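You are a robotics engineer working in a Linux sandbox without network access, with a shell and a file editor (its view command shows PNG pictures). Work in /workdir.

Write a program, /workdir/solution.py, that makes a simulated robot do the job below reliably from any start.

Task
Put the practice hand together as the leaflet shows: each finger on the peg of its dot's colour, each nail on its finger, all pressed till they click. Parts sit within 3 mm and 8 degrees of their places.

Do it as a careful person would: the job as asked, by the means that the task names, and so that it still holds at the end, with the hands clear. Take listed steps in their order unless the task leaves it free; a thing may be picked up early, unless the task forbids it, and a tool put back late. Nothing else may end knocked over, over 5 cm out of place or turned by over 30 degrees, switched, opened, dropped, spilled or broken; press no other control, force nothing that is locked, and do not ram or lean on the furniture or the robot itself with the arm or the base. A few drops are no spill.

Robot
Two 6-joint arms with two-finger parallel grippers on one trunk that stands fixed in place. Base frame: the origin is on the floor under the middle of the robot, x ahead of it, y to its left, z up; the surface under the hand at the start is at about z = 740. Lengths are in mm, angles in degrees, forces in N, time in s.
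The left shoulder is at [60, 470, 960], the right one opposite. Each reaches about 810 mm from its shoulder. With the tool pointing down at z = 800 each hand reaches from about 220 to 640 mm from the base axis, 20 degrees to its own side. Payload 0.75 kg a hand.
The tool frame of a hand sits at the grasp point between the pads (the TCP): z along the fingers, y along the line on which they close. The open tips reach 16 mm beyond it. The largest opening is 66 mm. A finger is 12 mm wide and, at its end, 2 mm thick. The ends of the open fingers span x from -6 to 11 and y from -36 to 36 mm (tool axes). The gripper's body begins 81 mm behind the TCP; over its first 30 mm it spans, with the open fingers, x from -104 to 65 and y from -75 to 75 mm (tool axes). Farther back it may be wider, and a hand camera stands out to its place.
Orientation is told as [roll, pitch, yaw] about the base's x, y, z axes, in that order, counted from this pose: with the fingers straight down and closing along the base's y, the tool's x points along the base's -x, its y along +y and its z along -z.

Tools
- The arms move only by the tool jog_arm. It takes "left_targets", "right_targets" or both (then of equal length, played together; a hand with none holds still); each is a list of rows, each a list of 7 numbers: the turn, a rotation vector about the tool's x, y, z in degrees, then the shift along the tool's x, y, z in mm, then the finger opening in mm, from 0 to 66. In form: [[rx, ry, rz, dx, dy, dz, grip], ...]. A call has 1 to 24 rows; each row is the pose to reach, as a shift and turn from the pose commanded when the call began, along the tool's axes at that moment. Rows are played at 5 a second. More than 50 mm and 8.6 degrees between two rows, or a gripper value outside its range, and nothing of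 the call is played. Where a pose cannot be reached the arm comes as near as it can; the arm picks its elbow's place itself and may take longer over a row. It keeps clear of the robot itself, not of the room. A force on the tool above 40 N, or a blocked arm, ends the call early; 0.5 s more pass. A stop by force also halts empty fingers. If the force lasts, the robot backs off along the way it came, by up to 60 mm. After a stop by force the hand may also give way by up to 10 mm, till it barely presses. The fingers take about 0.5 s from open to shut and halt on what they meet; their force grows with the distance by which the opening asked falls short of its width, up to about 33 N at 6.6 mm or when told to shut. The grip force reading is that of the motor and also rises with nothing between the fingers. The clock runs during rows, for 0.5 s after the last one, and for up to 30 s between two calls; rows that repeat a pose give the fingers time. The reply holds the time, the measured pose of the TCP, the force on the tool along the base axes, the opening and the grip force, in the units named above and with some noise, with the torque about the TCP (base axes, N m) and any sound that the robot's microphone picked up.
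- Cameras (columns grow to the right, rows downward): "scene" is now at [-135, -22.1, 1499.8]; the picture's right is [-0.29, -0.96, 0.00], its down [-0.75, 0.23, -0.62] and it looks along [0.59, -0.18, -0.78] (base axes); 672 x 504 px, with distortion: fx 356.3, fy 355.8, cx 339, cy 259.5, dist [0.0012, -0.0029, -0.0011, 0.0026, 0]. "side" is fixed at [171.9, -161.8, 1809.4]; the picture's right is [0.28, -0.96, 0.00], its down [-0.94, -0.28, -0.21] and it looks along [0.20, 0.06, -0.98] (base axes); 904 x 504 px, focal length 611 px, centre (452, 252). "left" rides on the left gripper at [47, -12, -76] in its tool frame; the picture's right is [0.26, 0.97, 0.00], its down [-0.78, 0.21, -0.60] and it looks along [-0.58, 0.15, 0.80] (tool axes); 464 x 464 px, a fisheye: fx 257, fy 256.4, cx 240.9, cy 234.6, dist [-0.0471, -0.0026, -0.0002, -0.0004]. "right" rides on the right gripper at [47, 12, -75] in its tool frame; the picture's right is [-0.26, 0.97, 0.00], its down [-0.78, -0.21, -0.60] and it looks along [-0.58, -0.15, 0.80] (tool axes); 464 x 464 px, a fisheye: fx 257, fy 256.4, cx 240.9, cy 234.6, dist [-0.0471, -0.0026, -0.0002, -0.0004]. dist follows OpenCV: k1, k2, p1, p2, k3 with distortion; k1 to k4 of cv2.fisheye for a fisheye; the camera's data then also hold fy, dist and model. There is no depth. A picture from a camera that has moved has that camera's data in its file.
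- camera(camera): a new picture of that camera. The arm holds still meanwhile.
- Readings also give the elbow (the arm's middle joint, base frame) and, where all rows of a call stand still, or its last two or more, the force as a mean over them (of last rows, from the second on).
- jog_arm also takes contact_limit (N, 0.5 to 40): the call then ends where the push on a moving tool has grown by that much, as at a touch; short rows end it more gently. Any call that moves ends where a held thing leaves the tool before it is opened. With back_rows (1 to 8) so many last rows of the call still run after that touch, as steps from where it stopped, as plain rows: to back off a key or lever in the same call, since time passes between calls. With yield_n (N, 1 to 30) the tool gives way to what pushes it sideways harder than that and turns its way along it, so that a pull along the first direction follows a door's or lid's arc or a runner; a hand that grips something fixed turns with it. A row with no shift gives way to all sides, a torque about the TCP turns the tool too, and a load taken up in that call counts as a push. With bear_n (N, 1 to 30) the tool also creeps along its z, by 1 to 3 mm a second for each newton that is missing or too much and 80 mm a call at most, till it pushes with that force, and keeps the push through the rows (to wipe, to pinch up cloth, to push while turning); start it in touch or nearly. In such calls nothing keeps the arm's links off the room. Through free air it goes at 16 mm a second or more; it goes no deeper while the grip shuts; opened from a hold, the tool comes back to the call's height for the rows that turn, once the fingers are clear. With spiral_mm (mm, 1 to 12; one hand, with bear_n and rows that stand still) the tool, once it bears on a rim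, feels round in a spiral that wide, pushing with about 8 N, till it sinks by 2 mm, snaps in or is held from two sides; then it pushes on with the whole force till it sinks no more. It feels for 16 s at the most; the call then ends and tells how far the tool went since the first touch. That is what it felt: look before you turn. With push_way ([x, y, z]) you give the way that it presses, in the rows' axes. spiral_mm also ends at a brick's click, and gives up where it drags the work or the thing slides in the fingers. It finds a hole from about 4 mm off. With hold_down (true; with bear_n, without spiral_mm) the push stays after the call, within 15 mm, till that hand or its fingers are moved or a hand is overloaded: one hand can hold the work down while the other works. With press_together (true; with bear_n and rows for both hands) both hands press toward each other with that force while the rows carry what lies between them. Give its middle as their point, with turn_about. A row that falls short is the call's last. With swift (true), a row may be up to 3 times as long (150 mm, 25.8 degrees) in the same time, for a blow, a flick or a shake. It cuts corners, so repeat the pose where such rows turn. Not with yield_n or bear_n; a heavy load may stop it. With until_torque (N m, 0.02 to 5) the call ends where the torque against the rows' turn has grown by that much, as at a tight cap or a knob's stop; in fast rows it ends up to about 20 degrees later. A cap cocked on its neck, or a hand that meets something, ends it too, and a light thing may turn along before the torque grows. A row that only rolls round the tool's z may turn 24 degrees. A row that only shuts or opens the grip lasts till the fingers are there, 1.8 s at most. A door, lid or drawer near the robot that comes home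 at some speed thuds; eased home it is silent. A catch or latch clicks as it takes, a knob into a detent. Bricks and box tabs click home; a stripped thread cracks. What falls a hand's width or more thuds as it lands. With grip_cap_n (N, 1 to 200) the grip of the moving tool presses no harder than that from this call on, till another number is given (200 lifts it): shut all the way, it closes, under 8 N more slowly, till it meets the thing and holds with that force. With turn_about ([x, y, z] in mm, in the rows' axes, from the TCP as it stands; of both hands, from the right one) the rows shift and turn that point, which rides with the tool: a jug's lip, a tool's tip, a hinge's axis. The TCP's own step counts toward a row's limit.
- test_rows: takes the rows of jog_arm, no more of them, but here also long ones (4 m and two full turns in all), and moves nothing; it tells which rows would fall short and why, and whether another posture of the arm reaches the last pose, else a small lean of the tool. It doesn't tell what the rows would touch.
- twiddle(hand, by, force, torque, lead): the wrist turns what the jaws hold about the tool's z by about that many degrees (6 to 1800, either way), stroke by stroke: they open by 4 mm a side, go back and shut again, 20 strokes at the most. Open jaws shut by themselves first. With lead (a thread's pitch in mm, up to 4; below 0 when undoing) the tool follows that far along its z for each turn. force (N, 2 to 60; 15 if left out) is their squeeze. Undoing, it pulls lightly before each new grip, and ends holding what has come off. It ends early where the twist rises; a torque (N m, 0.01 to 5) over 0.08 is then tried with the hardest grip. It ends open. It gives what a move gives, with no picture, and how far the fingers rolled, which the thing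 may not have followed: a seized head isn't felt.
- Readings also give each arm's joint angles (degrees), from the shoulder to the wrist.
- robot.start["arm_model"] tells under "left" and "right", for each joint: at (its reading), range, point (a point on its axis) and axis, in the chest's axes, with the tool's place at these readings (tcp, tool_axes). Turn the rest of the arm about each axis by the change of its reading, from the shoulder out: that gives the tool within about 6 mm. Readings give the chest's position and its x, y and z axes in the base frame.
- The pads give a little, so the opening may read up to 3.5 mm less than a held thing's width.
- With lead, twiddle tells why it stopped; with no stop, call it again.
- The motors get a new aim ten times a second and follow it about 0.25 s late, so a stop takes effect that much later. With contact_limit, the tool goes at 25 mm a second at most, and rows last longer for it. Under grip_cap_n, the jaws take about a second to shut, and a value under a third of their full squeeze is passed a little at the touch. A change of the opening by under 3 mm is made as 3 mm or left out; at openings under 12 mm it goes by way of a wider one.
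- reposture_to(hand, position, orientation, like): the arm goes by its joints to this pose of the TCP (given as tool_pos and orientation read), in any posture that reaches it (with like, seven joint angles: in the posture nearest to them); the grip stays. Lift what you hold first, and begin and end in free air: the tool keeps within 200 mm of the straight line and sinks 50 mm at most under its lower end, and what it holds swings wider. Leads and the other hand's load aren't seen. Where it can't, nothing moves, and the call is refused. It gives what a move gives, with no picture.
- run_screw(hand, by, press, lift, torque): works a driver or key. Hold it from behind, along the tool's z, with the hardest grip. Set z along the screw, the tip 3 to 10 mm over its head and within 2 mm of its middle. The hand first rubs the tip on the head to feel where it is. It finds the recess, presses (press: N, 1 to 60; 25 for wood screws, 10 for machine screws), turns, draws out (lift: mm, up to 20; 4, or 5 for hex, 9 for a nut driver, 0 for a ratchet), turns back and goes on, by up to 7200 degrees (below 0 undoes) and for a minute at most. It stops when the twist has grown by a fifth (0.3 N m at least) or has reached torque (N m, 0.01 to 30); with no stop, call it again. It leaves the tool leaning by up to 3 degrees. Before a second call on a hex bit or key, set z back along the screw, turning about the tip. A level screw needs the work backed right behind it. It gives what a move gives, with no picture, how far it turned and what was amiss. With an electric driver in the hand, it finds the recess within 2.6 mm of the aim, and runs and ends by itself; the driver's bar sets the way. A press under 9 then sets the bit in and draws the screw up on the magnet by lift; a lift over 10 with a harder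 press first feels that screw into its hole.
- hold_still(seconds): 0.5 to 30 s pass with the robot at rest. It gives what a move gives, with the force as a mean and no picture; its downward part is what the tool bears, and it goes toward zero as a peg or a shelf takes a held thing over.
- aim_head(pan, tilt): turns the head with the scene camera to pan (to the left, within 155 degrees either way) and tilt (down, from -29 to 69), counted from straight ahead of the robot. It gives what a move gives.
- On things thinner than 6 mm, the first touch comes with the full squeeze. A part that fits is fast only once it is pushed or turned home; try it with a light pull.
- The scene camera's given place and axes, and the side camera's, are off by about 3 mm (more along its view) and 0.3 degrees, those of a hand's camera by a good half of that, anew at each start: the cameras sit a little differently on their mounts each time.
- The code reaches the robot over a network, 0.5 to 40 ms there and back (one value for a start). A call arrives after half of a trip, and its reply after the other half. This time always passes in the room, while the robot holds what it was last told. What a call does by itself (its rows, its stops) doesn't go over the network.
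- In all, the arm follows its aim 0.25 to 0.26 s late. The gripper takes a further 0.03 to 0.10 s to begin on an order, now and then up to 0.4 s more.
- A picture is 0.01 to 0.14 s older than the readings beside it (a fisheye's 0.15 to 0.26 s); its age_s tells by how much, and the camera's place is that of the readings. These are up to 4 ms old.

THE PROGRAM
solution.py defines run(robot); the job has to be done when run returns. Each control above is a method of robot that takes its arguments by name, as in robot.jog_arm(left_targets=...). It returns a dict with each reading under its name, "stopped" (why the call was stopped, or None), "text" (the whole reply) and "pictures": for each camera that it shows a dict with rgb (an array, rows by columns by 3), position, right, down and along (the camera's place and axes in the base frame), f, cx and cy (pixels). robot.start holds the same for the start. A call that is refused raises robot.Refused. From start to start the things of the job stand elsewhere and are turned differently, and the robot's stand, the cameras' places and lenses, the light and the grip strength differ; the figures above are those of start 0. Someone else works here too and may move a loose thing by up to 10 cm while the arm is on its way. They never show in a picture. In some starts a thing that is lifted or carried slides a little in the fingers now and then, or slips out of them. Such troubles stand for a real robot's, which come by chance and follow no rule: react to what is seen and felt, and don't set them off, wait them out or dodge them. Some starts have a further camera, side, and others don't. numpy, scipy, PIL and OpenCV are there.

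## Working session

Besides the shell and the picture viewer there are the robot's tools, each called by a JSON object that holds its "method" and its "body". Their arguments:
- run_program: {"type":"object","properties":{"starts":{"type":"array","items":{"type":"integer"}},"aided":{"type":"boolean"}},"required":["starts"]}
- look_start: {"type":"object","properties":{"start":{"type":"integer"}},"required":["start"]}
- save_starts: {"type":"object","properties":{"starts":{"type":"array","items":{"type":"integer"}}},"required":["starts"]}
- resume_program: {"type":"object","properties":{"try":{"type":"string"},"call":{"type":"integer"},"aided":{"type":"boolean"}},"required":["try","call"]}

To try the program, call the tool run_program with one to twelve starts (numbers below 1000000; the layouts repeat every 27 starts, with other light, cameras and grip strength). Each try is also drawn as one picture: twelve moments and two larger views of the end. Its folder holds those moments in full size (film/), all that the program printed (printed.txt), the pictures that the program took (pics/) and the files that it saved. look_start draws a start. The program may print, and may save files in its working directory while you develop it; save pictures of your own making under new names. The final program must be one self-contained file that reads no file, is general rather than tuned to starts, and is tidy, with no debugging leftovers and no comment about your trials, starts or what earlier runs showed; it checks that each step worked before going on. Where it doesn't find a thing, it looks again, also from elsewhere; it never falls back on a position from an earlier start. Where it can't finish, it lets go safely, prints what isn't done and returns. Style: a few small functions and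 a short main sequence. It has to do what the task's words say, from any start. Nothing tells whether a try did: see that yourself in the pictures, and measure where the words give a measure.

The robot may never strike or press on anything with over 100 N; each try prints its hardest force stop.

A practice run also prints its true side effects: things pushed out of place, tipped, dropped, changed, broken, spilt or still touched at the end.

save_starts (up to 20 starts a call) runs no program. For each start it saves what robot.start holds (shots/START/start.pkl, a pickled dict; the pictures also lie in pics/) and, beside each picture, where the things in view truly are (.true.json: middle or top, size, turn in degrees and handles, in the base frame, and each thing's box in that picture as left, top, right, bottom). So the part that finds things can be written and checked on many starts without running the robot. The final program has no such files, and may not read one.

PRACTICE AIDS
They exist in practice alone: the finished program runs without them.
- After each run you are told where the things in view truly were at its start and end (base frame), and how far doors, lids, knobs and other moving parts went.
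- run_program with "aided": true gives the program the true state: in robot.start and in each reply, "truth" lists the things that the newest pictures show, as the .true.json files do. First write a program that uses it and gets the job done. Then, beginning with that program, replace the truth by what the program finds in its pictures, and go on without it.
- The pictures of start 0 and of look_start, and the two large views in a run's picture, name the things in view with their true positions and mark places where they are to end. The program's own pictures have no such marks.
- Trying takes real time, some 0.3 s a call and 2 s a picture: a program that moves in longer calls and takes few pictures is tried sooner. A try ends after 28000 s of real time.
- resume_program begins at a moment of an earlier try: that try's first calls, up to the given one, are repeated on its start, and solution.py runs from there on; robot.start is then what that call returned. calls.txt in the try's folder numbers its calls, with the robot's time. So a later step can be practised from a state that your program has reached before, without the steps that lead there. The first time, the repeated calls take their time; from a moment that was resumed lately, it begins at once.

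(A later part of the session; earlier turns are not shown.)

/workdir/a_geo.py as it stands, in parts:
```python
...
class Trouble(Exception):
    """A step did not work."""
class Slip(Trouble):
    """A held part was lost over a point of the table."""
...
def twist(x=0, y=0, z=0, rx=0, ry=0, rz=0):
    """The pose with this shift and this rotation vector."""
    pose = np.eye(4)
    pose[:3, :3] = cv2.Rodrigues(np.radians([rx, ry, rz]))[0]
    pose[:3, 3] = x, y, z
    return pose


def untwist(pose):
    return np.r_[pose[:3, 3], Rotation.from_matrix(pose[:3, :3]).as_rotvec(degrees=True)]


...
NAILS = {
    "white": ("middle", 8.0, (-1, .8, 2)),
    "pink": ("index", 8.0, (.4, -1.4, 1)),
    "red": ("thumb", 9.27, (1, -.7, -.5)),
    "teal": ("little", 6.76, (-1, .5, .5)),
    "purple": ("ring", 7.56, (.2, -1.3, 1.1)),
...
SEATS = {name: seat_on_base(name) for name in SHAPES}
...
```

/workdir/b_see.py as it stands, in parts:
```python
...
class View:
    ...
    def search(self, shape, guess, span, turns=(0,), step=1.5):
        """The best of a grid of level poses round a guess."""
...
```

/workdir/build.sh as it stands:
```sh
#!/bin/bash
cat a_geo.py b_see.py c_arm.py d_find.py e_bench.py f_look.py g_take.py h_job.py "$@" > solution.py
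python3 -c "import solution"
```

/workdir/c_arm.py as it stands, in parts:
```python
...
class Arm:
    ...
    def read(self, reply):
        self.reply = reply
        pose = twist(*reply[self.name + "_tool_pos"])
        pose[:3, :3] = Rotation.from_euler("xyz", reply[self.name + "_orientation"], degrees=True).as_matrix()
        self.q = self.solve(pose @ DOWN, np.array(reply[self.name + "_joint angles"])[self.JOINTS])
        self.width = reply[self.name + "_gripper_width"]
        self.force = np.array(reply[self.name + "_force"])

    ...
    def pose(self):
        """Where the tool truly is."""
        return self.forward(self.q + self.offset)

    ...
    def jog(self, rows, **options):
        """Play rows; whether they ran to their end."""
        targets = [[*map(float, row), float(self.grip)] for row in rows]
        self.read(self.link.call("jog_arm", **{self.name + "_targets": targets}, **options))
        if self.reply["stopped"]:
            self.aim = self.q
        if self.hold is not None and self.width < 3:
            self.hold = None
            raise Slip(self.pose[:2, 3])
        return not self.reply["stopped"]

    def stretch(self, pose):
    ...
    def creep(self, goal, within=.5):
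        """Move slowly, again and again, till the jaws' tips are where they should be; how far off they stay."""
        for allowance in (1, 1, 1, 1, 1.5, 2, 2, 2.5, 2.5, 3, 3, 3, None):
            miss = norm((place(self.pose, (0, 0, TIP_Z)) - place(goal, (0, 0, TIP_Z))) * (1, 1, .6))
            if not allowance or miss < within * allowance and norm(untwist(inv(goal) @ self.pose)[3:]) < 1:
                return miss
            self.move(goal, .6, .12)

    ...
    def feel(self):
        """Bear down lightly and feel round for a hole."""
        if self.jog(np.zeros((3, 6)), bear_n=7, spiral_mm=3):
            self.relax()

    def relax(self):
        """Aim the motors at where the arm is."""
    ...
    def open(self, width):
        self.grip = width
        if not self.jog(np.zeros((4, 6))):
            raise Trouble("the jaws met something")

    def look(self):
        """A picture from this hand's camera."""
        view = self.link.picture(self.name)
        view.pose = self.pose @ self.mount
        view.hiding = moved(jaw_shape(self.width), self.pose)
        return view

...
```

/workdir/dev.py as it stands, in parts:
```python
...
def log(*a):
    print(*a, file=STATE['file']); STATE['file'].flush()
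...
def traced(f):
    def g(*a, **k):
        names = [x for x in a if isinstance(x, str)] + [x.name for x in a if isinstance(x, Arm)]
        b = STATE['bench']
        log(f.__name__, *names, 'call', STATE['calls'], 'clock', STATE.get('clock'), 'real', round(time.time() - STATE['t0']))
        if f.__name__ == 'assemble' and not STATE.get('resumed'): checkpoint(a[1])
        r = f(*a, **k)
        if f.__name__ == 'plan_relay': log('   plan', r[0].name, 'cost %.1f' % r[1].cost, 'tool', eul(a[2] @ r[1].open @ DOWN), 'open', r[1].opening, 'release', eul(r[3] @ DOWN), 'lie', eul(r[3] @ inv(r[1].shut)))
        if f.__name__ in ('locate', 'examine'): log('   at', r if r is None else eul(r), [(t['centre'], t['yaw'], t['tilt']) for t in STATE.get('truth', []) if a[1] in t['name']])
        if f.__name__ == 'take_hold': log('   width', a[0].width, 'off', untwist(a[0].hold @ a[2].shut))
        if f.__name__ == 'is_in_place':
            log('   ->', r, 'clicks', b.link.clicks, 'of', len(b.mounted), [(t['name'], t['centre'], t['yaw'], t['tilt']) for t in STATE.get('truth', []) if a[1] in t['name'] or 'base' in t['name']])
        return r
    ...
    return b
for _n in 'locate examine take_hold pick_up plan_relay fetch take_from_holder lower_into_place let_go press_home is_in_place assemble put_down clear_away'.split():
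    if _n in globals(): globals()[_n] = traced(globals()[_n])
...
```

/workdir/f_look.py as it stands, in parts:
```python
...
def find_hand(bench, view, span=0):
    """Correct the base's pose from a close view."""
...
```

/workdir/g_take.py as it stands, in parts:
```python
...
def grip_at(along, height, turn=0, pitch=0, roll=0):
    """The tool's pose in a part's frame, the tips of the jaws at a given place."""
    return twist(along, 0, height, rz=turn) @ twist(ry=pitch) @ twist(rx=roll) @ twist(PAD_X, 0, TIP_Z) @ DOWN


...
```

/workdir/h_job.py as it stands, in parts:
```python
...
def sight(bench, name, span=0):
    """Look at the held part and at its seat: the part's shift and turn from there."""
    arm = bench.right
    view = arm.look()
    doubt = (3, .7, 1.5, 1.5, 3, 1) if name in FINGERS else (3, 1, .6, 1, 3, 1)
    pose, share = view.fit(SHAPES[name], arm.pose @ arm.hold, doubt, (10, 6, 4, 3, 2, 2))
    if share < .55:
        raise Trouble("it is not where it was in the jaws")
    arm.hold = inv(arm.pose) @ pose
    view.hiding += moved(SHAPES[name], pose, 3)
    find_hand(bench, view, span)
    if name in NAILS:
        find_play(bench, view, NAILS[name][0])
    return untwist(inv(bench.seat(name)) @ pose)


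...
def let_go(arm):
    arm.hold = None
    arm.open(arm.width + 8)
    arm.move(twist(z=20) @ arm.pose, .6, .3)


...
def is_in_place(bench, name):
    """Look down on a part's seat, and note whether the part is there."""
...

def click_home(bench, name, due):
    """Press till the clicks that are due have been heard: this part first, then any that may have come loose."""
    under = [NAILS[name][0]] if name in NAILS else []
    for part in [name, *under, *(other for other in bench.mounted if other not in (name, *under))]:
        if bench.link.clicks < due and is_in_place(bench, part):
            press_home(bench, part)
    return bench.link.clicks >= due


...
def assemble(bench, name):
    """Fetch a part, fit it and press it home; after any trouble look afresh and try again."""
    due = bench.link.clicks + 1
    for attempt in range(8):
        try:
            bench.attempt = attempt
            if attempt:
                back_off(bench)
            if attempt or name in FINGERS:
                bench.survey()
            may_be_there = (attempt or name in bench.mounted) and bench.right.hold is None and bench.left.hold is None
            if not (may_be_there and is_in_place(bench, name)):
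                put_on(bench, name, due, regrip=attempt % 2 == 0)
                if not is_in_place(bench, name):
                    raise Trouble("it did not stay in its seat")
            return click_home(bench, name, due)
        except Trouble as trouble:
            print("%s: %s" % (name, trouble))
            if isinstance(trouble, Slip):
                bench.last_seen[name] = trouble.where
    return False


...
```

View /workdir/view/a.png

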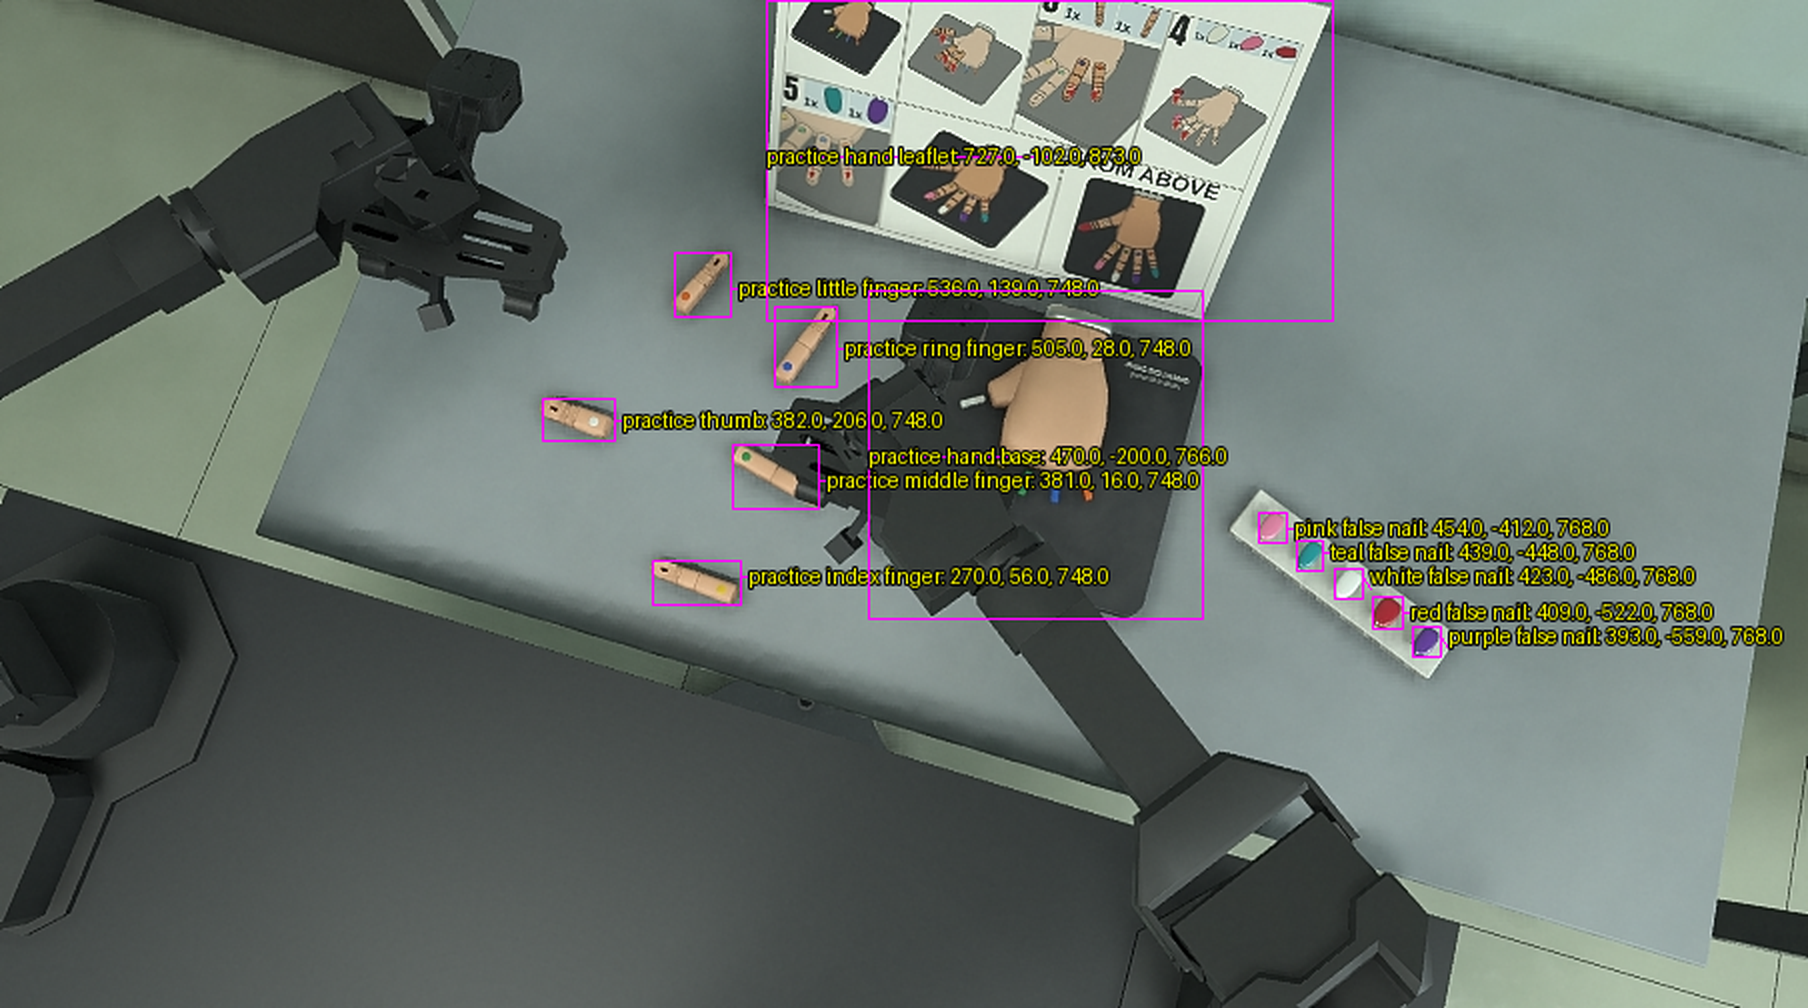

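```bash
cd /workdir && cat > v19.py <<'EOF'
import glob,re,sys,numpy as np
for d in sorted(sum((glob.glob(f'runs/{k}_*') for k in sys.argv[1:]),[])):
    part=None; ev=[]; rows={}
    for l in open(d+'/log.txt'):
        if l.startswith('assemble'): part=l.split()[1]; rows[part]=[]
        if part is None: continue
        if "['feel'" in l: rows[part].append('feel'+re.search(r'touch: (\[.*?\])',l).group(1).replace(' ','') if 'touch:' in l else 'feel')
        if 'heard' in l: rows[part].append('+'.join(re.findall('snap|pop',l)))
        if l.startswith(('let_go','press_home')): rows[part].append(l.split()[0])
        m=re.search(r'find_play other (\S+) n\d+ \[(.*)\]',l)
        if m and float(m.group(1))>.55:
            v=float(m.group(2).split()[-1])
            if abs(v)>.45: rows[part].append('<%.1f>'%v)
    for p,r in rows.items():
        t=[float(x[1:-1]) for x in r if x.startswith('<')]
        if t and np.abs(np.cumsum(t)).max()>.9: print(d[5:],p,' '.join(r))
EOF
python3 v19.py 046 047 048
```

```text
046_start2000 white feel[0.2,-2.9,-5.1] <1.8> let_go press_home snap
046_start2002 white feel[-2.2,2.0,-6.2] pop <-1.9> let_go snap press_home snap
046_start2002 red <-0.6> <0.7> <-0.5> feel[0.3,0.3,0.0] <-0.7> <-1.1> <0.7> <-0.8> feel[-2.1,1.7,-4.3] <1.0> <0.8> <0.5> feel[-2.2,1.7,-5.2] let_go press_home snap
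046_start2005 white feel[-0.7,-3.2,-5.6] pop <1.4> let_go snap press_home snap
046_start2006 middle let_go press_home snap <-1.2>
046_start2006 red <1.1> feel[-2.3,-1.7,-5.7] pop <1.4> let_go snap press_home snap
046_start2007 red <1.0> <-1.2> <1.1> let_go press_home pop snap snap <-1.2>
046_start2008 red feel[-0.8,-0.4,-5.5] <-1.5> let_go press_home snap
046_start2011 red <-0.8> <1.1> <-1.3> <0.9> let_go press_home snap
047_start2000 white feel[-3.8,2.1,0.1] feel[-2.9,-5.3,-5.9] pop <2.2> let_go snap press_home snap
047_start2000 red <-0.6> <1.0> <-0.5> feel[1.8,1.7,-0.1] feel[-1.8,-1.3,-5.9] pop <-0.9> let_go snap press_home snap
047_start2007 red <1.1> <-1.2> <0.6> feel[-2.3,0.5,-5.9] let_go press_home snap
047_start2013 little let_go press_home snap <-1.0>
047_start2013 red <0.8> <-1.1> <0.7> <-0.8> pop snap <-0.6> let_go press_home snap
047_start2015 red <-0.6> <0.6> feel[0.6,0.0,1.6] <-1.0> let_go press_home snap pop snap <-0.6>
047_start2016 pink feel[-0.1,3.9,-6.0] <-2.0> let_go press_home snap <2.6>
047_start2017 pink feel[0.0,-1.5,-5.5] <1.4> let_go press_home snap pop snap
047_start2018 pink pop <1.0> let_go snap press_home snap
047_start2019 red feel[1.0,1.3,-0.1] <-1.1> <0.8> feel[-2.1,-2.1,-4.0] <1.9> let_go press_home pop snap snap
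048_start2020 red <0.8> <-0.7> <0.8> let_go press_home snap
048_start2021 red <-0.5> <1.1> <-1.1> let_go press_home snap <-1.6>
048_start2023 red <-1.2> <1.0> pop let_go press_home snap press_home snap
048_start2024 pink feel[-1.5,-4.0,-5.8] pop <2.1> let_go snap press_home snap
048_start2025 white feel[0.3,1.9,0.0] <-1.0> let_go press_home snap
048_start2025 red <1.1> <-1.1> <0.6> pop snap <1.9> <-0.9> feel[-1.2,-0.5,-5.1] let_go press_home snap
048_start2027 red <-0.6> <0.6> <0.6> feel[1.6,2.4,-0.2] pop snap <1.2> feel[-1.3,-1.8,-4.8] let_go press_home snap
048_start2027 teal <-0.5> <-0.6> feel[-1.1,0.1,-5.7] <0.7> let_go press_home snap
048_start2028 red <-0.7> pop feel[0.3,1.4,-0.3] snap <-0.7> <-0.6> let_go press_home snap
048_start2029 index let_go press_home snap <1.0>
```

```bash
cd /workdir && cat > v20.py <<'EOF'
import glob,re,sys,numpy as np,collections
R=collections.defaultdict(list)
for d in sorted(sum((glob.glob(f'runs/{k}_*') for k in sys.argv[1:]),[])):
    kind=None;n=0
    for l in open(d+'/log.txt'):
        if l.startswith('lower_into_place'): kind='none '+('nail' if l.split()[1] in 'white pink red teal purple' else 'finger'); n=0
        if "['feel'" in l and 'touch' in l: kind='stopped' if 'stopped' in l else 'ended'; n=0
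        m=re.search(r'mv (let_go|rise) r miss \[(.*?)\].*short \[(.*?)\]',l)
        if m and kind: R[kind].append([float(x) for x in (m.group(2)+' '+m.group(3)).split()]); kind=None
for k,v in R.items(): v=np.array(v); print(k,len(v),v.mean(0).round(2),v.std(0).round(2))
EOF
python3 v20.py 046 047 048; grep -h "'feel', 'lower" runs/048_start2024/log.txt | head -2; grep -n "commanded" runs/048_start2024/calls.txt | head -3; head -c 600 runs/048_start2024/calls.txt
```

```text
none finger 180 [ 0.07 -0.03  0.03 -0.   -0.01  0.02  0.03 -0.01 -0.04] [0.81 0.64 0.89 0.04 0.14 0.18 0.12 0.21 0.19]
stopped 85 [ 2.38  0.88  4.06 -0.    0.44  0.18  0.27 -0.02 -0.22] [1.27 1.7  3.09 0.06 0.35 0.28 0.34 0.29 0.35]
ended 16 [-0.8  -1.34 -2.6  -0.03 -0.31 -0.07  0.28 -0.01 -0.25] [1.08 1.37 2.3  0.09 0.29 0.17 0.34 0.19 0.5 ]
none nail 91 [ 0.89 -0.12  1.1   0.01  0.11  0.08  0.21 -0.05 -0.14] [1.14 0.8  1.51 0.05 0.22 0.21 0.26 0.22 0.27]
       386 ['feel', 'lower_into_place'] [374.7, -192.3, 780.8] F [-0.8, -1.0, 2.1] w 14.8 ['the right tool went since the first touch: [-1.3, -0.1, -4.3]', 'stopped in row 3 (right hand): it sank and bears again, or is held from two sides; the commanded pos']
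       434 ['feel', 'lower_into_place'] [394.3, -155.0, 781.0] F [-1.4, -0.6, 5.0] w 14.8 ['the right tool went since the first touch: [-1.5, -4.0, -5.8]', 'heard: pop', 'stopped in row 3 (right hand): it sank and bears again, or is held from two sides; the commanded pos']
1 0.8 s reposture_to
2 1.5 s reposture_to
3 1.6 s camera
4 1.6 s camera
5 6.3 s jog_arm
6 11.6 s jog_arm
7 12.3 s jog_arm
8 13.5 s aim_head
9 13.5 s camera
10 19.9 s jog_arm
11 19.9 s camera
12 22.5 s jog_arm
13 22.5 s camera
14 26.2 s jog_arm
15 26.3 s camera
16 29.4 s jog_arm
17 29.4 s camera
18 32.4 s jog_arm
19 32.4 s camera
20 39.4 s jog_arm
21 40.3 s jog_arm
22 45.7 s jog_arm
23 46.8 s jog_arm
24 46.8 s camera
25 48.6 s jog_arm
26 48.6 s camera
27 50.3 s jog_arm
28 50.4 s camera
29 52.3 s jog_arm
30 52.3 s camera
31 56.0 s jog_arm
32 57.5 s jog_arm
33 57.6 s camera
34 59.6 s jog_arm
35 5
```

```bash
cd /workdir && python3 - <<'EOF'
def edit(path, *pairs):
    s = open(path).read()
    for a, b in pairs:
        assert s.count(a) == 1, (path, a, s.count(a))
        s = s.replace(a, b)
    open(path, 'w').write(s)
edit('c_arm.py',
('''        if self.reply["stopped"]:
            self.aim = self.q
        if self.hold is not None and self.width < 3:
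            self.hold = None
            raise Slip(self.pose[:2, 3])
        return not self.reply["stopped"]
''','''        stopped = self.reply["stopped"]
        if stopped or options:
            self.aim = self.q
            self.relax()
        if self.hold is not None and self.width < 3:
            self.hold = None
            raise Slip(self.pose[:2, 3])
        return not stopped
'''),
('''        if self.jog(np.zeros((3, 6)), bear_n=7, spiral_mm=3):
            self.relax()
''','''        self.jog(np.zeros((3, 6)), bear_n=7, spiral_mm=3)
'''))
edit('h_job.py',
('''def click_home(bench, name, due):
''','''def pinch(bench, seat):
    """Shut the jaws on a finger's end over a given place on the base, which draws it there."""
    arm, tool = bench.right, seat @ grip_at(-1, -6)
    arm.grip = 28
    arm.creep(twist(z=16) @ bench.base @ tool, 1)
    find_hand(bench, arm.look())
    if arm.creep(bench.base @ tool, .35) < 1.5:
        arm.open(0)
    let_go(arm)


def straighten(bench, nail):
    """If a nail's finger sits askew on its peg, turn it back."""
    for _ in range(3):
        if norm((bench.mounted[nail] - SEATS[nail])[:3, 3]) > 1.4:
            pinch(bench, SEATS[nail])
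            if not is_in_place(bench, nail):
                raise Trouble("it did not stay in its seat")


def click_home(bench, name, due):
'''),
('''            return click_home(bench, name, due)
''','''            if name in NAILS:
                straighten(bench, name)
            return click_home(bench, name, due)
'''))
edit('dev.py',("put_down clear_away'","put_down clear_away pinch'"),
("log('   ->', r, 'clicks', b.link.clicks, 'of', len(b.mounted),","log('   ->', r, 'clicks', b.link.clicks, 'of', len(b.mounted), 'askew', untwist(inv(SEATS[a[1]]) @ b.mounted.get(a[1], SEATS[a[1]]))[[1, 5]],"))
EOF
cat > z9.py <<'EOF'


_straighten = straighten
def straighten(bench, nail):
    side = 3 * (-1) ** bench.random.integers(2)
    log('RESULT turning', nail, side)
    pinch(bench, SEATS[nail] @ twist(y=side))
    if not is_in_place(bench, nail): raise Trouble('lost in test')
    _straighten(bench, nail)
EOF
./build.sh dev.py z9.py
```

```text
(no output)
```

{"method": "run_program", "body": {"starts": [2000,2003,2010,2026,2027,2028], "aided": true}}

```text
start 2000: the program ran to its end; ended at 1311 s after 719 calls; force stops 2, the hardest at 41 N; side effects: none; picture: runs/049_start2000/film.png
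truly, at the start (base frame, mm): practice thumb middle [639.0, 135.0, 748.0], turned 174.0 degrees; red false nail middle [336.0, -493.0, 768.0], turned -66.0 degrees; practice index finger middle [320.0, 290.0, 748.0], turned 127.0 degrees; pink false nail middle [401.0, -394.0, 768.0], turned -104.0 degrees; practice middle finger middle [327.0, 123.0, 748.0], turned 9.0 degrees; white false nail middle [356.0, -460.0, 768.0], turned -120.0 degrees; practice ring finger middle [506.0, 89.0, 748.0], turned -137.0 degrees; purple false nail middle [312.0, -526.0, 768.0], turned -136.0 degrees; practice little finger middle [408.0, 95.0, 748.0], turned -68.0 degrees; teal false nail middle [380.0, -426.0, 768.0], turned -152.0 degrees; practice hand base middle [470.0, -150.0, 766.0], turned -90.0 degrees
truly, at the end (base frame, mm): practice thumb middle [490.0, -67.0, 762.0], turned -92.0 degrees; red false nail middle [477.0, -44.0, 764.0], turned -92.0 degrees; practice index finger middle [422.0, -109.0, 762.0], turned -90.0 degrees; pink false nail middle [390.0, -97.0, 764.0], turned -92.0 degrees; practice middle finger middle [408.0, -140.0, 762.0], turned -92.0 degrees; white false nail middle [368.0, -136.0, 764.0], turned -94.0 degrees; practice ring finger middle [414.0, -174.0, 762.0], turned -91.0 degrees; purple false nail middle [378.0, -181.0, 764.0], turned -91.0 degrees; practice little finger middle [431.0, -203.0, 762.0], turned -91.0 degrees; teal false nail middle [405.0, -215.0, 764.0], turned -93.0 degrees; nail holder middle [361.0, -463.0, 755.0], turned -124.0 degrees
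all ten parts are in place and have clicked

start 2003: the program ran to its end; ended at 1345 s after 723 calls; force stops 0; side effects: none; picture: runs/049_start2003/film.png
truly, at the start (base frame, mm): practice thumb middle [621.0, -66.0, 748.0], turned -143.0 degrees; red false nail middle [474.0, -668.0, 768.0], turned -23.0 degrees; practice index finger middle [337.0, 158.0, 748.0], turned 89.0 degrees; pink false nail middle [454.0, -551.0, 768.0], turned -61.0 degrees; practice middle finger middle [516.0, -98.0, 748.0], turned 58.0 degrees; white false nail middle [466.0, -630.0, 768.0], turned -77.0 degrees; practice ring finger middle [378.0, 27.0, 748.0], turned -77.0 degrees; purple false nail middle [479.0, -708.0, 768.0], turned -93.0 degrees; practice little finger middle [295.0, -124.0, 748.0], turned 64.0 degrees; teal false nail middle [460.0, -590.0, 768.0], turned -109.0 degrees; practice hand base middle [470.0, -300.0, 766.0], turned -90.0 degrees
truly, at the end (base frame, mm): practice thumb middle [486.0, -220.0, 762.0], turned -91.0 degrees; red false nail middle [473.0, -197.0, 764.0], turned -91.0 degrees; practice index finger middle [420.0, -264.0, 762.0], turned -90.0 degrees; pink false nail middle [388.0, -252.0, 764.0], turned -90.0 degrees; practice middle finger middle [407.0, -295.0, 762.0], turned -90.0 degrees; white false nail middle [366.0, -292.0, 764.0], turned -92.0 degrees; practice ring finger middle [412.0, -329.0, 762.0], turned -90.0 degrees; purple false nail middle [376.0, -336.0, 764.0], turned -91.0 degrees; practice little finger middle [430.0, -358.0, 762.0], turned -90.0 degrees; teal false nail middle [405.0, -371.0, 764.0], turned -90.0 degrees; nail holder middle [471.0, -629.0, 755.0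], turned -80.0 degrees
thumb: it is not where it was
all ten parts are in place and have clicked

start 2010: the program ran to its end; ended at 1382 s after 727 calls; force stops 1, the hardest at 40 N; side effects: none; picture: runs/049_start2010/film.png
truly, at the start (base frame, mm): practice thumb middle [473.0, 64.0, 748.0], turned 128.0 degrees; red false nail middle [286.0, -533.0, 768.0], turned -54.0 degrees; practice index finger middle [344.0, 223.0, 748.0], turned -86.0 degrees; pink false nail middle [330.0, -422.0, 768.0], turned -92.0 degrees; practice middle finger middle [238.0, 16.0, 748.0], turned -49.0 degrees; white false nail middle [300.0, -496.0, 768.0], turned -108.0 degrees; practice ring finger middle [238.0, 124.0, 748.0], turned -83.0 degrees; purple false nail middle [270.0, -569.0, 768.0], turned -124.0 degrees; practice little finger middle [348.0, 46.0, 748.0], turned 99.0 degrees; teal false nail middle [316.0, -458.0, 768.0], turned -140.0 degrees; practice hand base middle [420.0, -200.0, 766.0], turned -90.0 degrees
truly, at the end (base frame, mm): practice thumb middle [435.0, -122.0, 762.0], turned -90.0 degrees; red false nail middle [421.0, -99.0, 764.0], turned -89.0 degrees; practice index finger middle [369.0, -166.0, 762.0], turned -89.0 degrees; pink false nail middle [336.0, -155.0, 764.0], turned -89.0 degrees; practice middle finger middle [356.0, -198.0, 762.0], turned -90.0 degrees; white false nail middle [316.0, -195.0, 764.0], turned -90.0 degrees; practice ring finger middle [362.0, -231.0, 762.0], turned -90.0 degrees; purple false nail middle [326.0, -238.0, 764.0], turned -92.0 degrees; practice little finger middle [381.0, -260.0, 762.0], turned -89.0 degrees; teal false nail middle [356.0, -273.0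, 764.0], turned -90.0 degrees; nail holder middle [308.0, -501.0, 755.0], turned -112.0 degrees
purple: it slipped out of the jaws
purple: the jaws met something
all ten parts are in place and have clicked

start 2026: the program ran to its end; ended at 1269 s after 681 calls; force stops 1, the hardest at 45 N; side effects: none; picture: runs/049_start2026/film.png
truly, at the start (base frame, mm): practice thumb middle [248.0, 153.0, 748.0], turned -140.0 degrees; red false nail middle [416.0, -537.0, 768.0], turned 4.0 degrees; practice index finger middle [509.0, -42.0, 748.0], turned 111.0 degrees; pink false nail middle [346.0, -441.0, 768.0], turned -34.0 degrees; practice middle finger middle [377.0, 195.0, 748.0], turned -28.0 degrees; white false nail middle [392.0, -506.0, 768.0], turned -50.0 degrees; practice ring finger middle [527.0, 46.0, 748.0], turned 56.0 degrees; purple false nail middle [438.0, -570.0, 768.0], turned -66.0 degrees; practice little finger middle [408.0, -17.0, 748.0], turned 29.0 degrees; teal false nail middle [369.0, -472.0, 768.0], turned -82.0 degrees; practice hand base middle [370.0, -250.0, 766.0], turned -90.0 degrees; practice hand leaflet middle [635.0, -373.0, 873.0], turned -97.0 degrees
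truly, at the end (base frame, mm): practice thumb middle [383.0, -173.0, 762.0], turned -88.0 degrees; red false nail middle [368.0, -151.0, 764.0], turned -88.0 degrees; practice index finger middle [318.0, -218.0, 762.0], turned -89.0 degrees; pink false nail middle [286.0, -207.0, 764.0], turned -90.0 degrees; practice middle finger middle [306.0, -251.0, 762.0], turned -88.0 degrees; white false nail middle [265.0, -249.0, 764.0], turned -89.0 degrees; practice ring finger middle [312.0, -284.0, 762.0], turned -89.0 degrees; purple false nail middle [277.0, -292.0, 764.0], turned -90.0 degrees; practice little finger middle [332.0, -312.0, 762.0], turned -89.0 degrees; teal false nail middle [306.0, -326.0, 764.0], turned -89.0 degrees; nail holder middle [397.0, -503.0, 755.0], turned -54.0 degrees
all ten parts are in place and have clicked

start 2027: the program ran to its end; ended at 1278 s after 692 calls; force stops 0; side effects: none; picture: runs/049_start2027/film.png
truly, at the start (base frame, mm): practice thumb middle [639.0, 135.0, 748.0], turned 174.0 degrees; red false nail middle [336.0, -493.0, 768.0], turned -66.0 degrees; practice index finger middle [320.0, 290.0, 748.0], turned 127.0 degrees; pink false nail middle [401.0, -394.0, 768.0], turned -104.0 degrees; practice middle finger middle [327.0, 123.0, 748.0], turned 9.0 degrees; white false nail middle [356.0, -460.0, 768.0], turned -120.0 degrees; practice ring finger middle [506.0, 89.0, 748.0], turned -137.0 degrees; purple false nail middle [312.0, -526.0, 768.0], turned -136.0 degrees; practice little finger middle [408.0, 95.0, 748.0], turned -68.0 degrees; teal false nail middle [380.0, -426.0, 768.0], turned -152.0 degrees; practice hand base middle [470.0, -150.0, 766.0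], turned -90.0 degrees
truly, at the end (base frame, mm): practice thumb middle [481.0, -72.0, 762.0], turned -89.0 degrees; red false nail middle [467.0, -50.0, 764.0], turned -89.0 degrees; practice index finger middle [415.0, -118.0, 762.0], turned -88.0 degrees; pink false nail middle [383.0, -107.0, 764.0], turned -86.0 degrees; practice middle finger middle [403.0, -150.0, 762.0], turned -89.0 degrees; white false nail middle [363.0, -148.0, 764.0], turned -89.0 degrees; practice ring finger middle [410.0, -183.0, 762.0], turned -89.0 degrees; purple false nail middle [374.0, -192.0, 764.0], turned -89.0 degrees; practice little finger middle [429.0, -211.0, 762.0], turned -89.0 degrees; teal false nail middle [404.0, -225.0, 764.0], turned -89.0 degrees; nail holder middle [360.0, -465.0, 755.0], turned -124.0 degrees
all ten parts are in place and have clicked

start 2028: the program ran to its end; ended at 1783 s after 994 calls; force stops 8, the hardest at 45 N; side effects: none; picture: runs/049_start2028/film.png
truly, at the start (base frame, mm): practice thumb middle [520.0, -171.0, 748.0], turned -174.0 degrees; red false nail middle [495.0, -726.0, 768.0], turned -27.0 degrees; practice index finger middle [579.0, 144.0, 748.0], turned 145.0 degrees; pink false nail middle [484.0, -607.0, 768.0], turned -65.0 degrees; practice middle finger middle [356.0, 58.0, 748.0], turned -153.0 degrees; white false nail middle [491.0, -687.0, 768.0], turned -81.0 degrees; practice ring finger middle [403.0, -65.0, 748.0], turned 79.0 degrees; purple false nail middle [498.0, -766.0, 768.0], turned -97.0 degrees; practice little finger middle [559.0, -51.0, 748.0], turned 120.0 degrees; teal false nail middle [488.0, -646.0, 768.0], turned -113.0 degrees;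 practice hand base middle [470.0, -350.0, 766.0], turned -90.0 degrees
truly, at the end (base frame, mm): practice thumb middle [484.0, -273.0, 762.0], turned -90.0 degrees; red false nail middle [470.0, -251.0, 764.0], turned -89.0 degrees; practice index finger middle [419.0, -319.0, 762.0], turned -88.0 degrees; pink false nail middle [386.0, -309.0, 764.0], turned -88.0 degrees; practice middle finger middle [406.0, -352.0, 762.0], turned -88.0 degrees; white false nail middle [366.0, -350.0, 764.0], turned -88.0 degrees; practice ring finger middle [413.0, -385.0, 762.0], turned -88.0 degrees; purple false nail middle [378.0, -393.0, 764.0], turned -90.0 degrees; practice little finger middle [433.0, -413.0, 762.0], turned -88.0 degrees; teal false nail middle [407.0, -427.0, 764.0], turned -88.0 degrees; nail holder middle [497.0, -686.0, 755.0], turned -85.0 degrees
middle: it slipped out of the jaws
white: it did not stay in its seat
all ten parts are in place and have clicked
```

```bash
cd /workdir && for s in 2000 2003 2010 2026 2027 2028; do echo == $s; grep -E "^RESULT|^pinch|-> |TROUBLE|heard: .*pop|stopped" runs/049_start$s/log.txt | grep -v "'feel'" | awk '/RESULT/{p=1} p' | sed -E "s/\('practice hand base', /BASE /; s/\('[a-z]+ false nail', /N /; s/ call [0-9]+ clock.*//; s/clicks //; s/^ +//" | cut -c1-150; done
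```

```text
== 2000
RESULT turning white -3
pinch
416 ['open', 'pinch'] [374.3, -148.0, 776.8] F [1.4, 3.2, 0.0] w 15.3 ['heard: pop']
-> True 5 of 6 askew [ 1.45 -1.32] [N [366.0, -143.0, 764.0], -93.0, 1), BASE [470.0, -151.0, 766.0], -90.0, 0)]
pinch
-> True 5 of 6 askew [-0.14  0.13] [N [366.0, -145.0, 764.0], -91.0, 1), BASE [470.0, -151.0, 766.0], -90.0, 0)]
-> True 5 of 6 askew [-0.13  0.12] [N [366.0, -145.0, 764.0], -91.0, 1), BASE [470.0, -151.0, 766.0], -90.0, 0)]
446 ['press', 'press_home'] [375.8, -149.0, 784.8] F [0.6, 0.6, 0.1] w 0.0 ['stopped in row 3 (right hand): the force on the tool passed its limit at 
-> True 5 of 6 askew [0.04 0.14] [('practice middle finger', [406.0, -148.0, 763.0], -89.0, 1), BASE [470.0, -151.0, 766.0], -90.0, 0)]
-> True 7 of 7 askew [-1.09  1.23] [N [387.0, -104.0, 764.0], -91.0, 0), BASE [470.0, -151.0, 766.0], -90.0, 0)]
RESULT turning pink 3
pinch
507 ['open', 'pinch'] [396.2, -106.5, 775.5] F [-2.7, -3.0, 0.5] w 15.3 ['heard: pop']
-> True 6 of 7 askew [-0.12  0.14] [N [388.0, -101.0, 764.0], -92.0, 1), BASE [470.0, -150.0, 766.0], -90.0, 0)]
-> True 6 of 7 askew [-0.21  0.24] [N [388.0, -101.0, 764.0], -92.0, 1), BASE [470.0, -150.0, 766.0], -90.0, 0)]
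521 ['press', 'press_home'] [396.4, -107.6, 784.4] F [-0.9, -0.8, 0.1] w 0.0 ['stopped in row 4 (right hand): the force on the tool passed its limit a
-> True 6 of 7 askew [0.59 2.33] [('practice index finger', [420.0, -114.0, 763.0], -89.0, 1), BASE [470.0, -150.0, 766.0], -90.0, 0)]
562 ['move', 'move'] [478.1, -55.3, 780.9] F [-6.1, -6.4, 2.5] w 17.8 ['heard: pop']
-> True 8 of 8 askew [-0.09  0.13] [N [473.0, -47.0, 764.0], -90.0, 0), BASE [470.0, -150.0, 766.0], -90.0, 0)]
RESULT turning red 3
pinch
-> True 8 of 8 askew [ 0.24 -0.37] [N [476.0, -46.0, 764.0], -91.0, 0), BASE [472.0, -148.0, 766.0], -91.0, 0)]
-> True 9 of 9 askew [ 0.01 -0.02] [N [406.0, -218.0, 764.0], -92.0, 0), BASE [472.0, -148.0, 766.0], -91.0, 0)]
RESULT turning teal 3
pinch
-> True 9 of 9 askew [ 0.16 -0.23] [N [405.0, -217.0, 764.0], -92.0, 0), BASE [472.0, -148.0, 766.0], -91.0, 0)]
-> True 10 of 10 askew [-0.42  0.43] [N [377.0, -183.0, 764.0], -91.0, 0), BASE [472.0, -148.0, 766.0], -91.0, 0)]
RESULT turning purple 3
pinch
-> True 10 of 10 askew [-0.44  0.46] [N [378.0, -181.0, 764.0], -91.0, 0), BASE [472.0, -146.0, 766.0], -92.0, 0)]
== 2003
RESULT turning white 3
pinch
505 ['open', 'pinch'] [373.2, -289.0, 777.4] F [-2.2, -1.7, 0.6] w 15.4 ['heard: pop']
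-> True 6 of 6 askew [ 0.67 -0.62] [N [367.0, -290.0, 764.0], -92.0, 0), BASE [470.0, -299.0, 766.0], -90.0, 0)]
-> True 7 of 7 askew [-0.7   0.79] [N [388.0, -251.0, 764.0], -90.0, 0), BASE [470.0, -299.0, 766.0], -90.0, 0)]
RESULT turning pink -3
pinch
557 ['open', 'pinch'] [392.7, -252.0, 777.3] F [0.3, -0.2, -0.5] w 15.4 ['heard: pop']
-> True 7 of 7 askew [-0.95  1.07] [N [387.0, -253.0, 764.0], -90.0, 0), BASE [470.0, -300.0, 766.0], -90.0, 0)]
589 ['move', 'move'] [475.5, -201.5, 783.2] F [-1.4, -0.1, 0.5] w 17.9 ['heard: pop']
-> True 8 of 8 askew [ 0.05 -0.08] [N [472.0, -198.0, 764.0], -91.0, 0), BASE [470.0, -300.0, 766.0], -90.0, 0)]
RESULT turning red 3
pinch
-> True 8 of 8 askew [ 0.26 -0.41] [N [474.0, -197.0, 764.0], -91.0, 0), BASE [470.0, -300.0, 766.0], -90.0, 0)]
-> True 9 of 9 askew [-0.48  0.68] [N [405.0, -371.0, 764.0], -90.0, 0), BASE [470.0, -300.0, 766.0], -90.0, 0)]
RESULT turning teal 3
pinch
-> True 9 of 9 askew [-0.48  0.67] [N [404.0, -370.0, 764.0], -90.0, 0), BASE [470.0, -299.0, 766.0], -91.0, 0)]
-> True 10 of 10 askew [ 0.24 -0.25] [N [376.0, -334.0, 764.0], -92.0, 0), BASE [470.0, -299.0, 766.0], -91.0, 0)]
RESULT turning purple -3
pinch
-> True 10 of 10 askew [ 0.19 -0.19] [N [376.0, -336.0, 764.0], -91.0, 0), BASE [470.0, -300.0, 766.0], -90.0, 0)]
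== 2010
RESULT turning white -3
pinch
-> True 6 of 6 askew [ 0.6  -0.55] [N [316.0, -195.0, 764.0], -90.0, 0), BASE [420.0, -202.0, 766.0], -89.0, 0)]
-> True 7 of 7 askew [-0.69  0.78] [N [336.0, -155.0, 764.0], -89.0, 0), BASE [420.0, -202.0, 766.0], -89.0, 0)]
RESULT turning pink 3
pinch
-> True 7 of 7 askew [-0.64  0.73] [N [337.0, -153.0, 764.0], -90.0, 0), BASE [420.0, -201.0, 766.0], -90.0, 0)]
512 ['move', 'move'] [426.0, -102.8, 782.2] F [0.6, 0.2, 4.1] w 17.8 ['heard: pop']
-> True 8 of 8 askew [ 0.23 -0.36] [N [422.0, -97.0, 764.0], -90.0, 0), BASE [420.0, -201.0, 766.0], -90.0, 0)]
RESULT turning red -3
pinch
536 ['open', 'pinch'] [423.0, -104.1, 777.2] F [2.2, 2.1, 3.6] w 18.5 ['heard: pop']
-> True 8 of 8 askew [ 0.08 -0.13] [N [421.0, -99.0, 764.0], -89.0, 0), BASE [419.0, -201.0, 766.0], -89.0, 0)]
-> True 9 of 9 askew [-0.41  0.57] [N [355.0, -273.0, 764.0], -90.0, 0), BASE [419.0, -201.0, 766.0], -89.0, 0)]
RESULT turning teal -3
pinch
-> True 9 of 9 askew [-0.32  0.45] [N [356.0, -274.0, 764.0], -89.0, 0), BASE [420.0, -202.0, 766.0], -89.0, 0)]
598 ['move', 'move'] [354.0, -426.3, 826.4] F [0.5, 0.6, -0.1] w 0.0 ['stopped in row 8 (right hand): the held thing left the tool; the commanded pose
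TROUBLE it slipped out of the jaws call 599
-> False 9 of 9 askew [ 0. -0.] [N [303.0, -472.0, 759.0], 15.0, 90), BASE [420.0, -202.0, 766.0], -89.0, 0)]
626 ['open', 'take_hold'] [298.2, -482.8, 772.3] F [0.8, 0.8, 0.1] w 4.2 ['stopped in row 1 (right hand): the force on the tool passed its limit at 40
TROUBLE the jaws met something call 627
-> False 9 of 9 askew [ 0. -0.] [N [317.0, -472.0, 756.0], 51.0, 45), BASE [420.0, -202.0, 766.0], -89.0, 0)]
-> True 10 of 10 askew [ 0.93 -0.96] [N [326.0, -239.0, 764.0], -92.0, 0), BASE [420.0, -202.0, 766.0], -89.0, 0)]
RESULT turning purple 3
pinch
-> True 10 of 10 askew [ 0.94 -0.97] [N [326.0, -238.0, 764.0], -92.0, 0), BASE [420.0, -201.0, 766.0], -89.0, 0)]
== 2026
RESULT turning white -3
pinch
-> True 6 of 6 askew [ 0.19 -0.18] [N [266.0, -244.0, 764.0], -91.0, 0), BASE [370.0, -251.0, 766.0], -90.0, 0)]
-> True 7 of 7 askew [ 0.41 -0.47] [N [287.0, -203.0, 764.0], -91.0, 0), BASE [370.0, -251.0, 766.0], -90.0, 0)]
RESULT turning pink 3
pinch
-> True 7 of 7 askew [ 0.45 -0.5 ] [N [288.0, -202.0, 764.0], -92.0, 0), BASE [370.0, -250.0, 766.0], -90.0, 0)]
-> True 8 of 8 askew [-0.26  0.4 ] [N [372.0, -148.0, 764.0], -89.0, 0), BASE [370.0, -250.0, 766.0], -90.0, 0)]
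RESULT turning red -3
pinch
558 ['open', 'pinch'] [372.7, -152.8, 776.3] F [0.0, -1.1, -0.2] w 18.2 ['heard: pop']
-> True 8 of 8 askew [-0.32  0.49] [N [370.0, -149.0, 764.0], -89.0, 0), BASE [369.0, -252.0, 766.0], -89.0, 0)]
-> True 9 of 9 askew [ 0.58 -0.82] [N [305.0, -323.0, 764.0], -90.0, 0), BASE [369.0, -252.0, 766.0], -89.0, 0)]
RESULT turning teal -3
pinch
-> True 9 of 9 askew [ 0.54 -0.76] [N [306.0, -324.0, 764.0], -90.0, 0), BASE [369.0, -253.0, 766.0], -89.0, 0)]
-> True 10 of 10 askew [ 0.67 -0.69] [N [276.0, -290.0, 764.0], -91.0, 0), BASE [369.0, -253.0, 766.0], -89.0, 0)]
RESULT turning purple -3
pinch
-> True 10 of 10 askew [ 0.57 -0.58] [N [277.0, -292.0, 764.0], -90.0, 0), BASE [369.0, -254.0, 766.0], -88.0, 0)]
== 2027
RESULT turning white -3
pinch
451 ['open', 'pinch'] [374.4, -149.3, 775.9] F [0.0, -1.0, -0.1] w 15.5 ['heard: pop']
-> True 6 of 6 askew [ 0.15 -0.14] [N [365.0, -145.0, 764.0], -90.0, 0), BASE [469.0, -151.0, 766.0], -89.0, 0)]
-> True 7 of 7 askew [-0.55  0.62] [N [386.0, -105.0, 764.0], -87.0, 0), BASE [469.0, -151.0, 766.0], -89.0, 0)]
RESULT turning pink -3
pinch
-> True 7 of 7 askew [-0.63  0.71] [N [385.0, -106.0, 764.0], -87.0, 0), BASE [469.0, -153.0, 766.0], -89.0, 0)]
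-> True 8 of 8 askew [ 0.38 -0.58] [N [470.0, -49.0, 764.0], -90.0, 0), BASE [469.0, -153.0, 766.0], -89.0, 0)]
RESULT turning red -3
pinch
-> True 8 of 8 askew [-0.2  0.3] [N [467.0, -51.0, 764.0], -89.0, 0), BASE [467.0, -154.0, 766.0], -88.0, 0)]
-> True 9 of 9 askew [-0.04  0.05] [N [404.0, -227.0, 764.0], -88.0, 0), BASE [467.0, -154.0, 766.0], -88.0, 0)]
RESULT turning teal 3
pinch
-> True 9 of 9 askew [-0.03  0.05] [N [404.0, -226.0, 764.0], -88.0, 0), BASE [467.0, -154.0, 766.0], -88.0, 0)]
-> True 10 of 10 askew [-0.13  0.13] [N [374.0, -193.0, 764.0], -88.0, 0), BASE [467.0, -154.0, 766.0], -88.0, 0)]
RESULT turning purple 3
pinch
-> True 10 of 10 askew [-0.1   0.11] [N [374.0, -192.0, 764.0], -89.0, 0), BASE [467.0, -153.0, 766.0], -89.0, 0)]
== 2028
RESULT turning white -3
pinch
-> True 6 of 6 askew [-0.03  0.03] [N [366.0, -345.0, 764.0], -90.0, 0), BASE [470.0, -351.0, 766.0], -90.0, 0)]
-> True 7 of 7 askew [ 0.37 -0.42] [N [387.0, -303.0, 764.0], -90.0, 0), BASE [470.0, -351.0, 766.0], -90.0, 0)]
RESULT turning pink -3
pinch
668 ['open', 'pinch'] [391.6, -302.9, 776.3] F [-3.4, -0.1, 1.2] w 15.4 ['heard: pop']
-> True 7 of 7 askew [-1.58  1.78] [N [386.0, -306.0, 764.0], -89.0, 0), BASE [469.0, -352.0, 766.0], -89.0, 0)]
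pinch
-> True 7 of 7 askew [-1.26  1.42] [N [387.0, -305.0, 764.0], -89.0, 0), BASE [470.0, -352.0, 766.0], -89.0, 0)]
712 ['move', 'move'] [471.9, -249.8, 787.2] F [-0.2, -0.8, 3.6] w 0.0 ['heard: pop']
-> True 7 of 8 askew [-0.26  0.41] [N [470.0, -249.0, 765.0], -88.0, 0), BASE [470.0, -352.0, 766.0], -89.0, 0)]
RESULT turning red -3
pinch
-> True 7 of 8 askew [-0.9  1.4] [N [468.0, -250.0, 765.0], -89.0, 0), BASE [468.0, -353.0, 766.0], -89.0, 0)]
-> True 7 of 8 askew [-0.5   0.77] [N [468.0, -250.0, 765.0], -89.0, 0), BASE [468.0, -353.0, 766.0], -89.0, 0)]
735 ['move', 'move'] [468.9, -251.8, 787.3] F [0.4, -0.2, 6.1] w 0.0 ['heard: pop']
-> True 7 of 8 askew [0.29 1.17] [('practice thumb', [482.0, -273.0, 762.0], -89.0, 0), BASE [468.0, -353.0, 766.0], -89.0, 0)]
756 ['press', 'press_home'] [489.1, -284.8, 787.2] F [-1.3, -1.4, 1.9] w 0.0 ['stopped in row 3 (right hand): the force on the tool passed its limit a
-> True 7 of 8 askew [0.4 1.6] [('practice index finger', [417.0, -318.0, 762.0], -88.0, 0), BASE [468.0, -353.0, 766.0], -89.0, 0)]
774 ['press', 'press_home'] [438.7, -322.7, 786.8] F [0.2, 0.1, -0.1] w 0.0 ['stopped in row 2 (right hand): the force on the tool passed its limit at
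-> True 7 of 8 askew [0.05 0.21] [('practice middle finger', [405.0, -350.0, 762.0], -89.0, 0), BASE [468.0, -353.0, 766.0], -89.0, 0)]
790 ['press', 'press_home'] [434.8, -347.4, 786.8] F [0.4, 0.7, 1.1] w 0.0 ['stopped in row 3 (right hand): the force on the tool passed its limit at 
-> True 7 of 8 askew [0.01 0.03] [('practice ring finger', [411.0, -383.0, 762.0], -89.0, 0), BASE [468.0, -353.0, 766.0], -89.0, 0)]
807 ['press', 'press_home'] [438.9, -378.1, 786.8] F [-0.5, -0.4, 3.5] w 0.3 ['stopped in row 3 (right hand): the force on the tool passed its limit a
-> True 7 of 8 askew [0.07 0.29] [('practice little finger', [430.0, -411.0, 762.0], -88.0, 0), BASE [468.0, -353.0, 766.0], -89.0, 0)]
822 ['press', 'press_home'] [448.0, -401.1, 786.8] F [-0.7, -0.1, 2.3] w 0.3 ['stopped in row 3 (right hand): the force on the tool passed its limit a
-> True 7 of 8 askew [-0.15  0.14] [N [364.0, -348.0, 764.0], -89.0, 0), BASE [468.0, -353.0, 766.0], -89.0, 0)]
837 ['press', 'press_home'] [371.9, -345.8, 785.7] F [-1.0, -1.6, 2.1] w 0.3 ['stopped in row 3 (right hand): the force on the tool passed its limit a
-> True 7 of 8 askew [-1.42  1.6 ] [N [385.0, -308.0, 764.0], -88.0, 0), BASE [468.0, -353.0, 766.0], -89.0, 0)]
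855 ['press', 'press_home'] [391.4, -304.0, 785.9] F [-1.1, -1.0, 0.5] w 0.0 ['stopped in row 3 (right hand): the force on the tool passed its limit a
-> True 8 of 9 askew [-0.02  0.02] [N [405.0, -425.0, 764.0], -89.0, 0), BASE [468.0, -353.0, 766.0], -89.0, 0)]
RESULT turning teal -3
pinch
-> True 8 of 9 askew [-0.06  0.09] [N [406.0, -427.0, 764.0], -88.0, 0), BASE [469.0, -354.0, 766.0], -88.0, 0)]
-> True 9 of 10 askew [ 0.36 -0.37] [N [376.0, -393.0, 764.0], -90.0, 0), BASE [469.0, -354.0, 766.0], -88.0, 0)]
RESULT turning purple -3
pinch
-> True 9 of 10 askew [ 0.28 -0.29] [N [377.0, -395.0, 764.0], -89.0, 0), BASE [469.0, -355.0, 766.0], -88.0, 0)]
-> True 9 of 10 askew [-0.44  0.68] [N [467.0, -252.0, 765.0], -88.0, 0), BASE [469.0, -355.0, 766.0], -88.0, 0)]
RESULT turning red 3
pinch
977 ['open', 'pinch'] [471.1, -251.3, 776.9] F [-2.2, -2.2, -0.6] w 18.2 ['heard: pop']
-> True 9 of 10 askew [ 1.   -1.55] [N [471.0, -251.0, 765.0], -89.0, 0), BASE [470.0, -354.0, 766.0], -88.0, 0)]
-> True 9 of 10 askew [ 1.04 -1.62] [N [471.0, -251.0, 765.0], -89.0, 0), BASE [470.0, -354.0, 766.0], -88.0, 0)]
```

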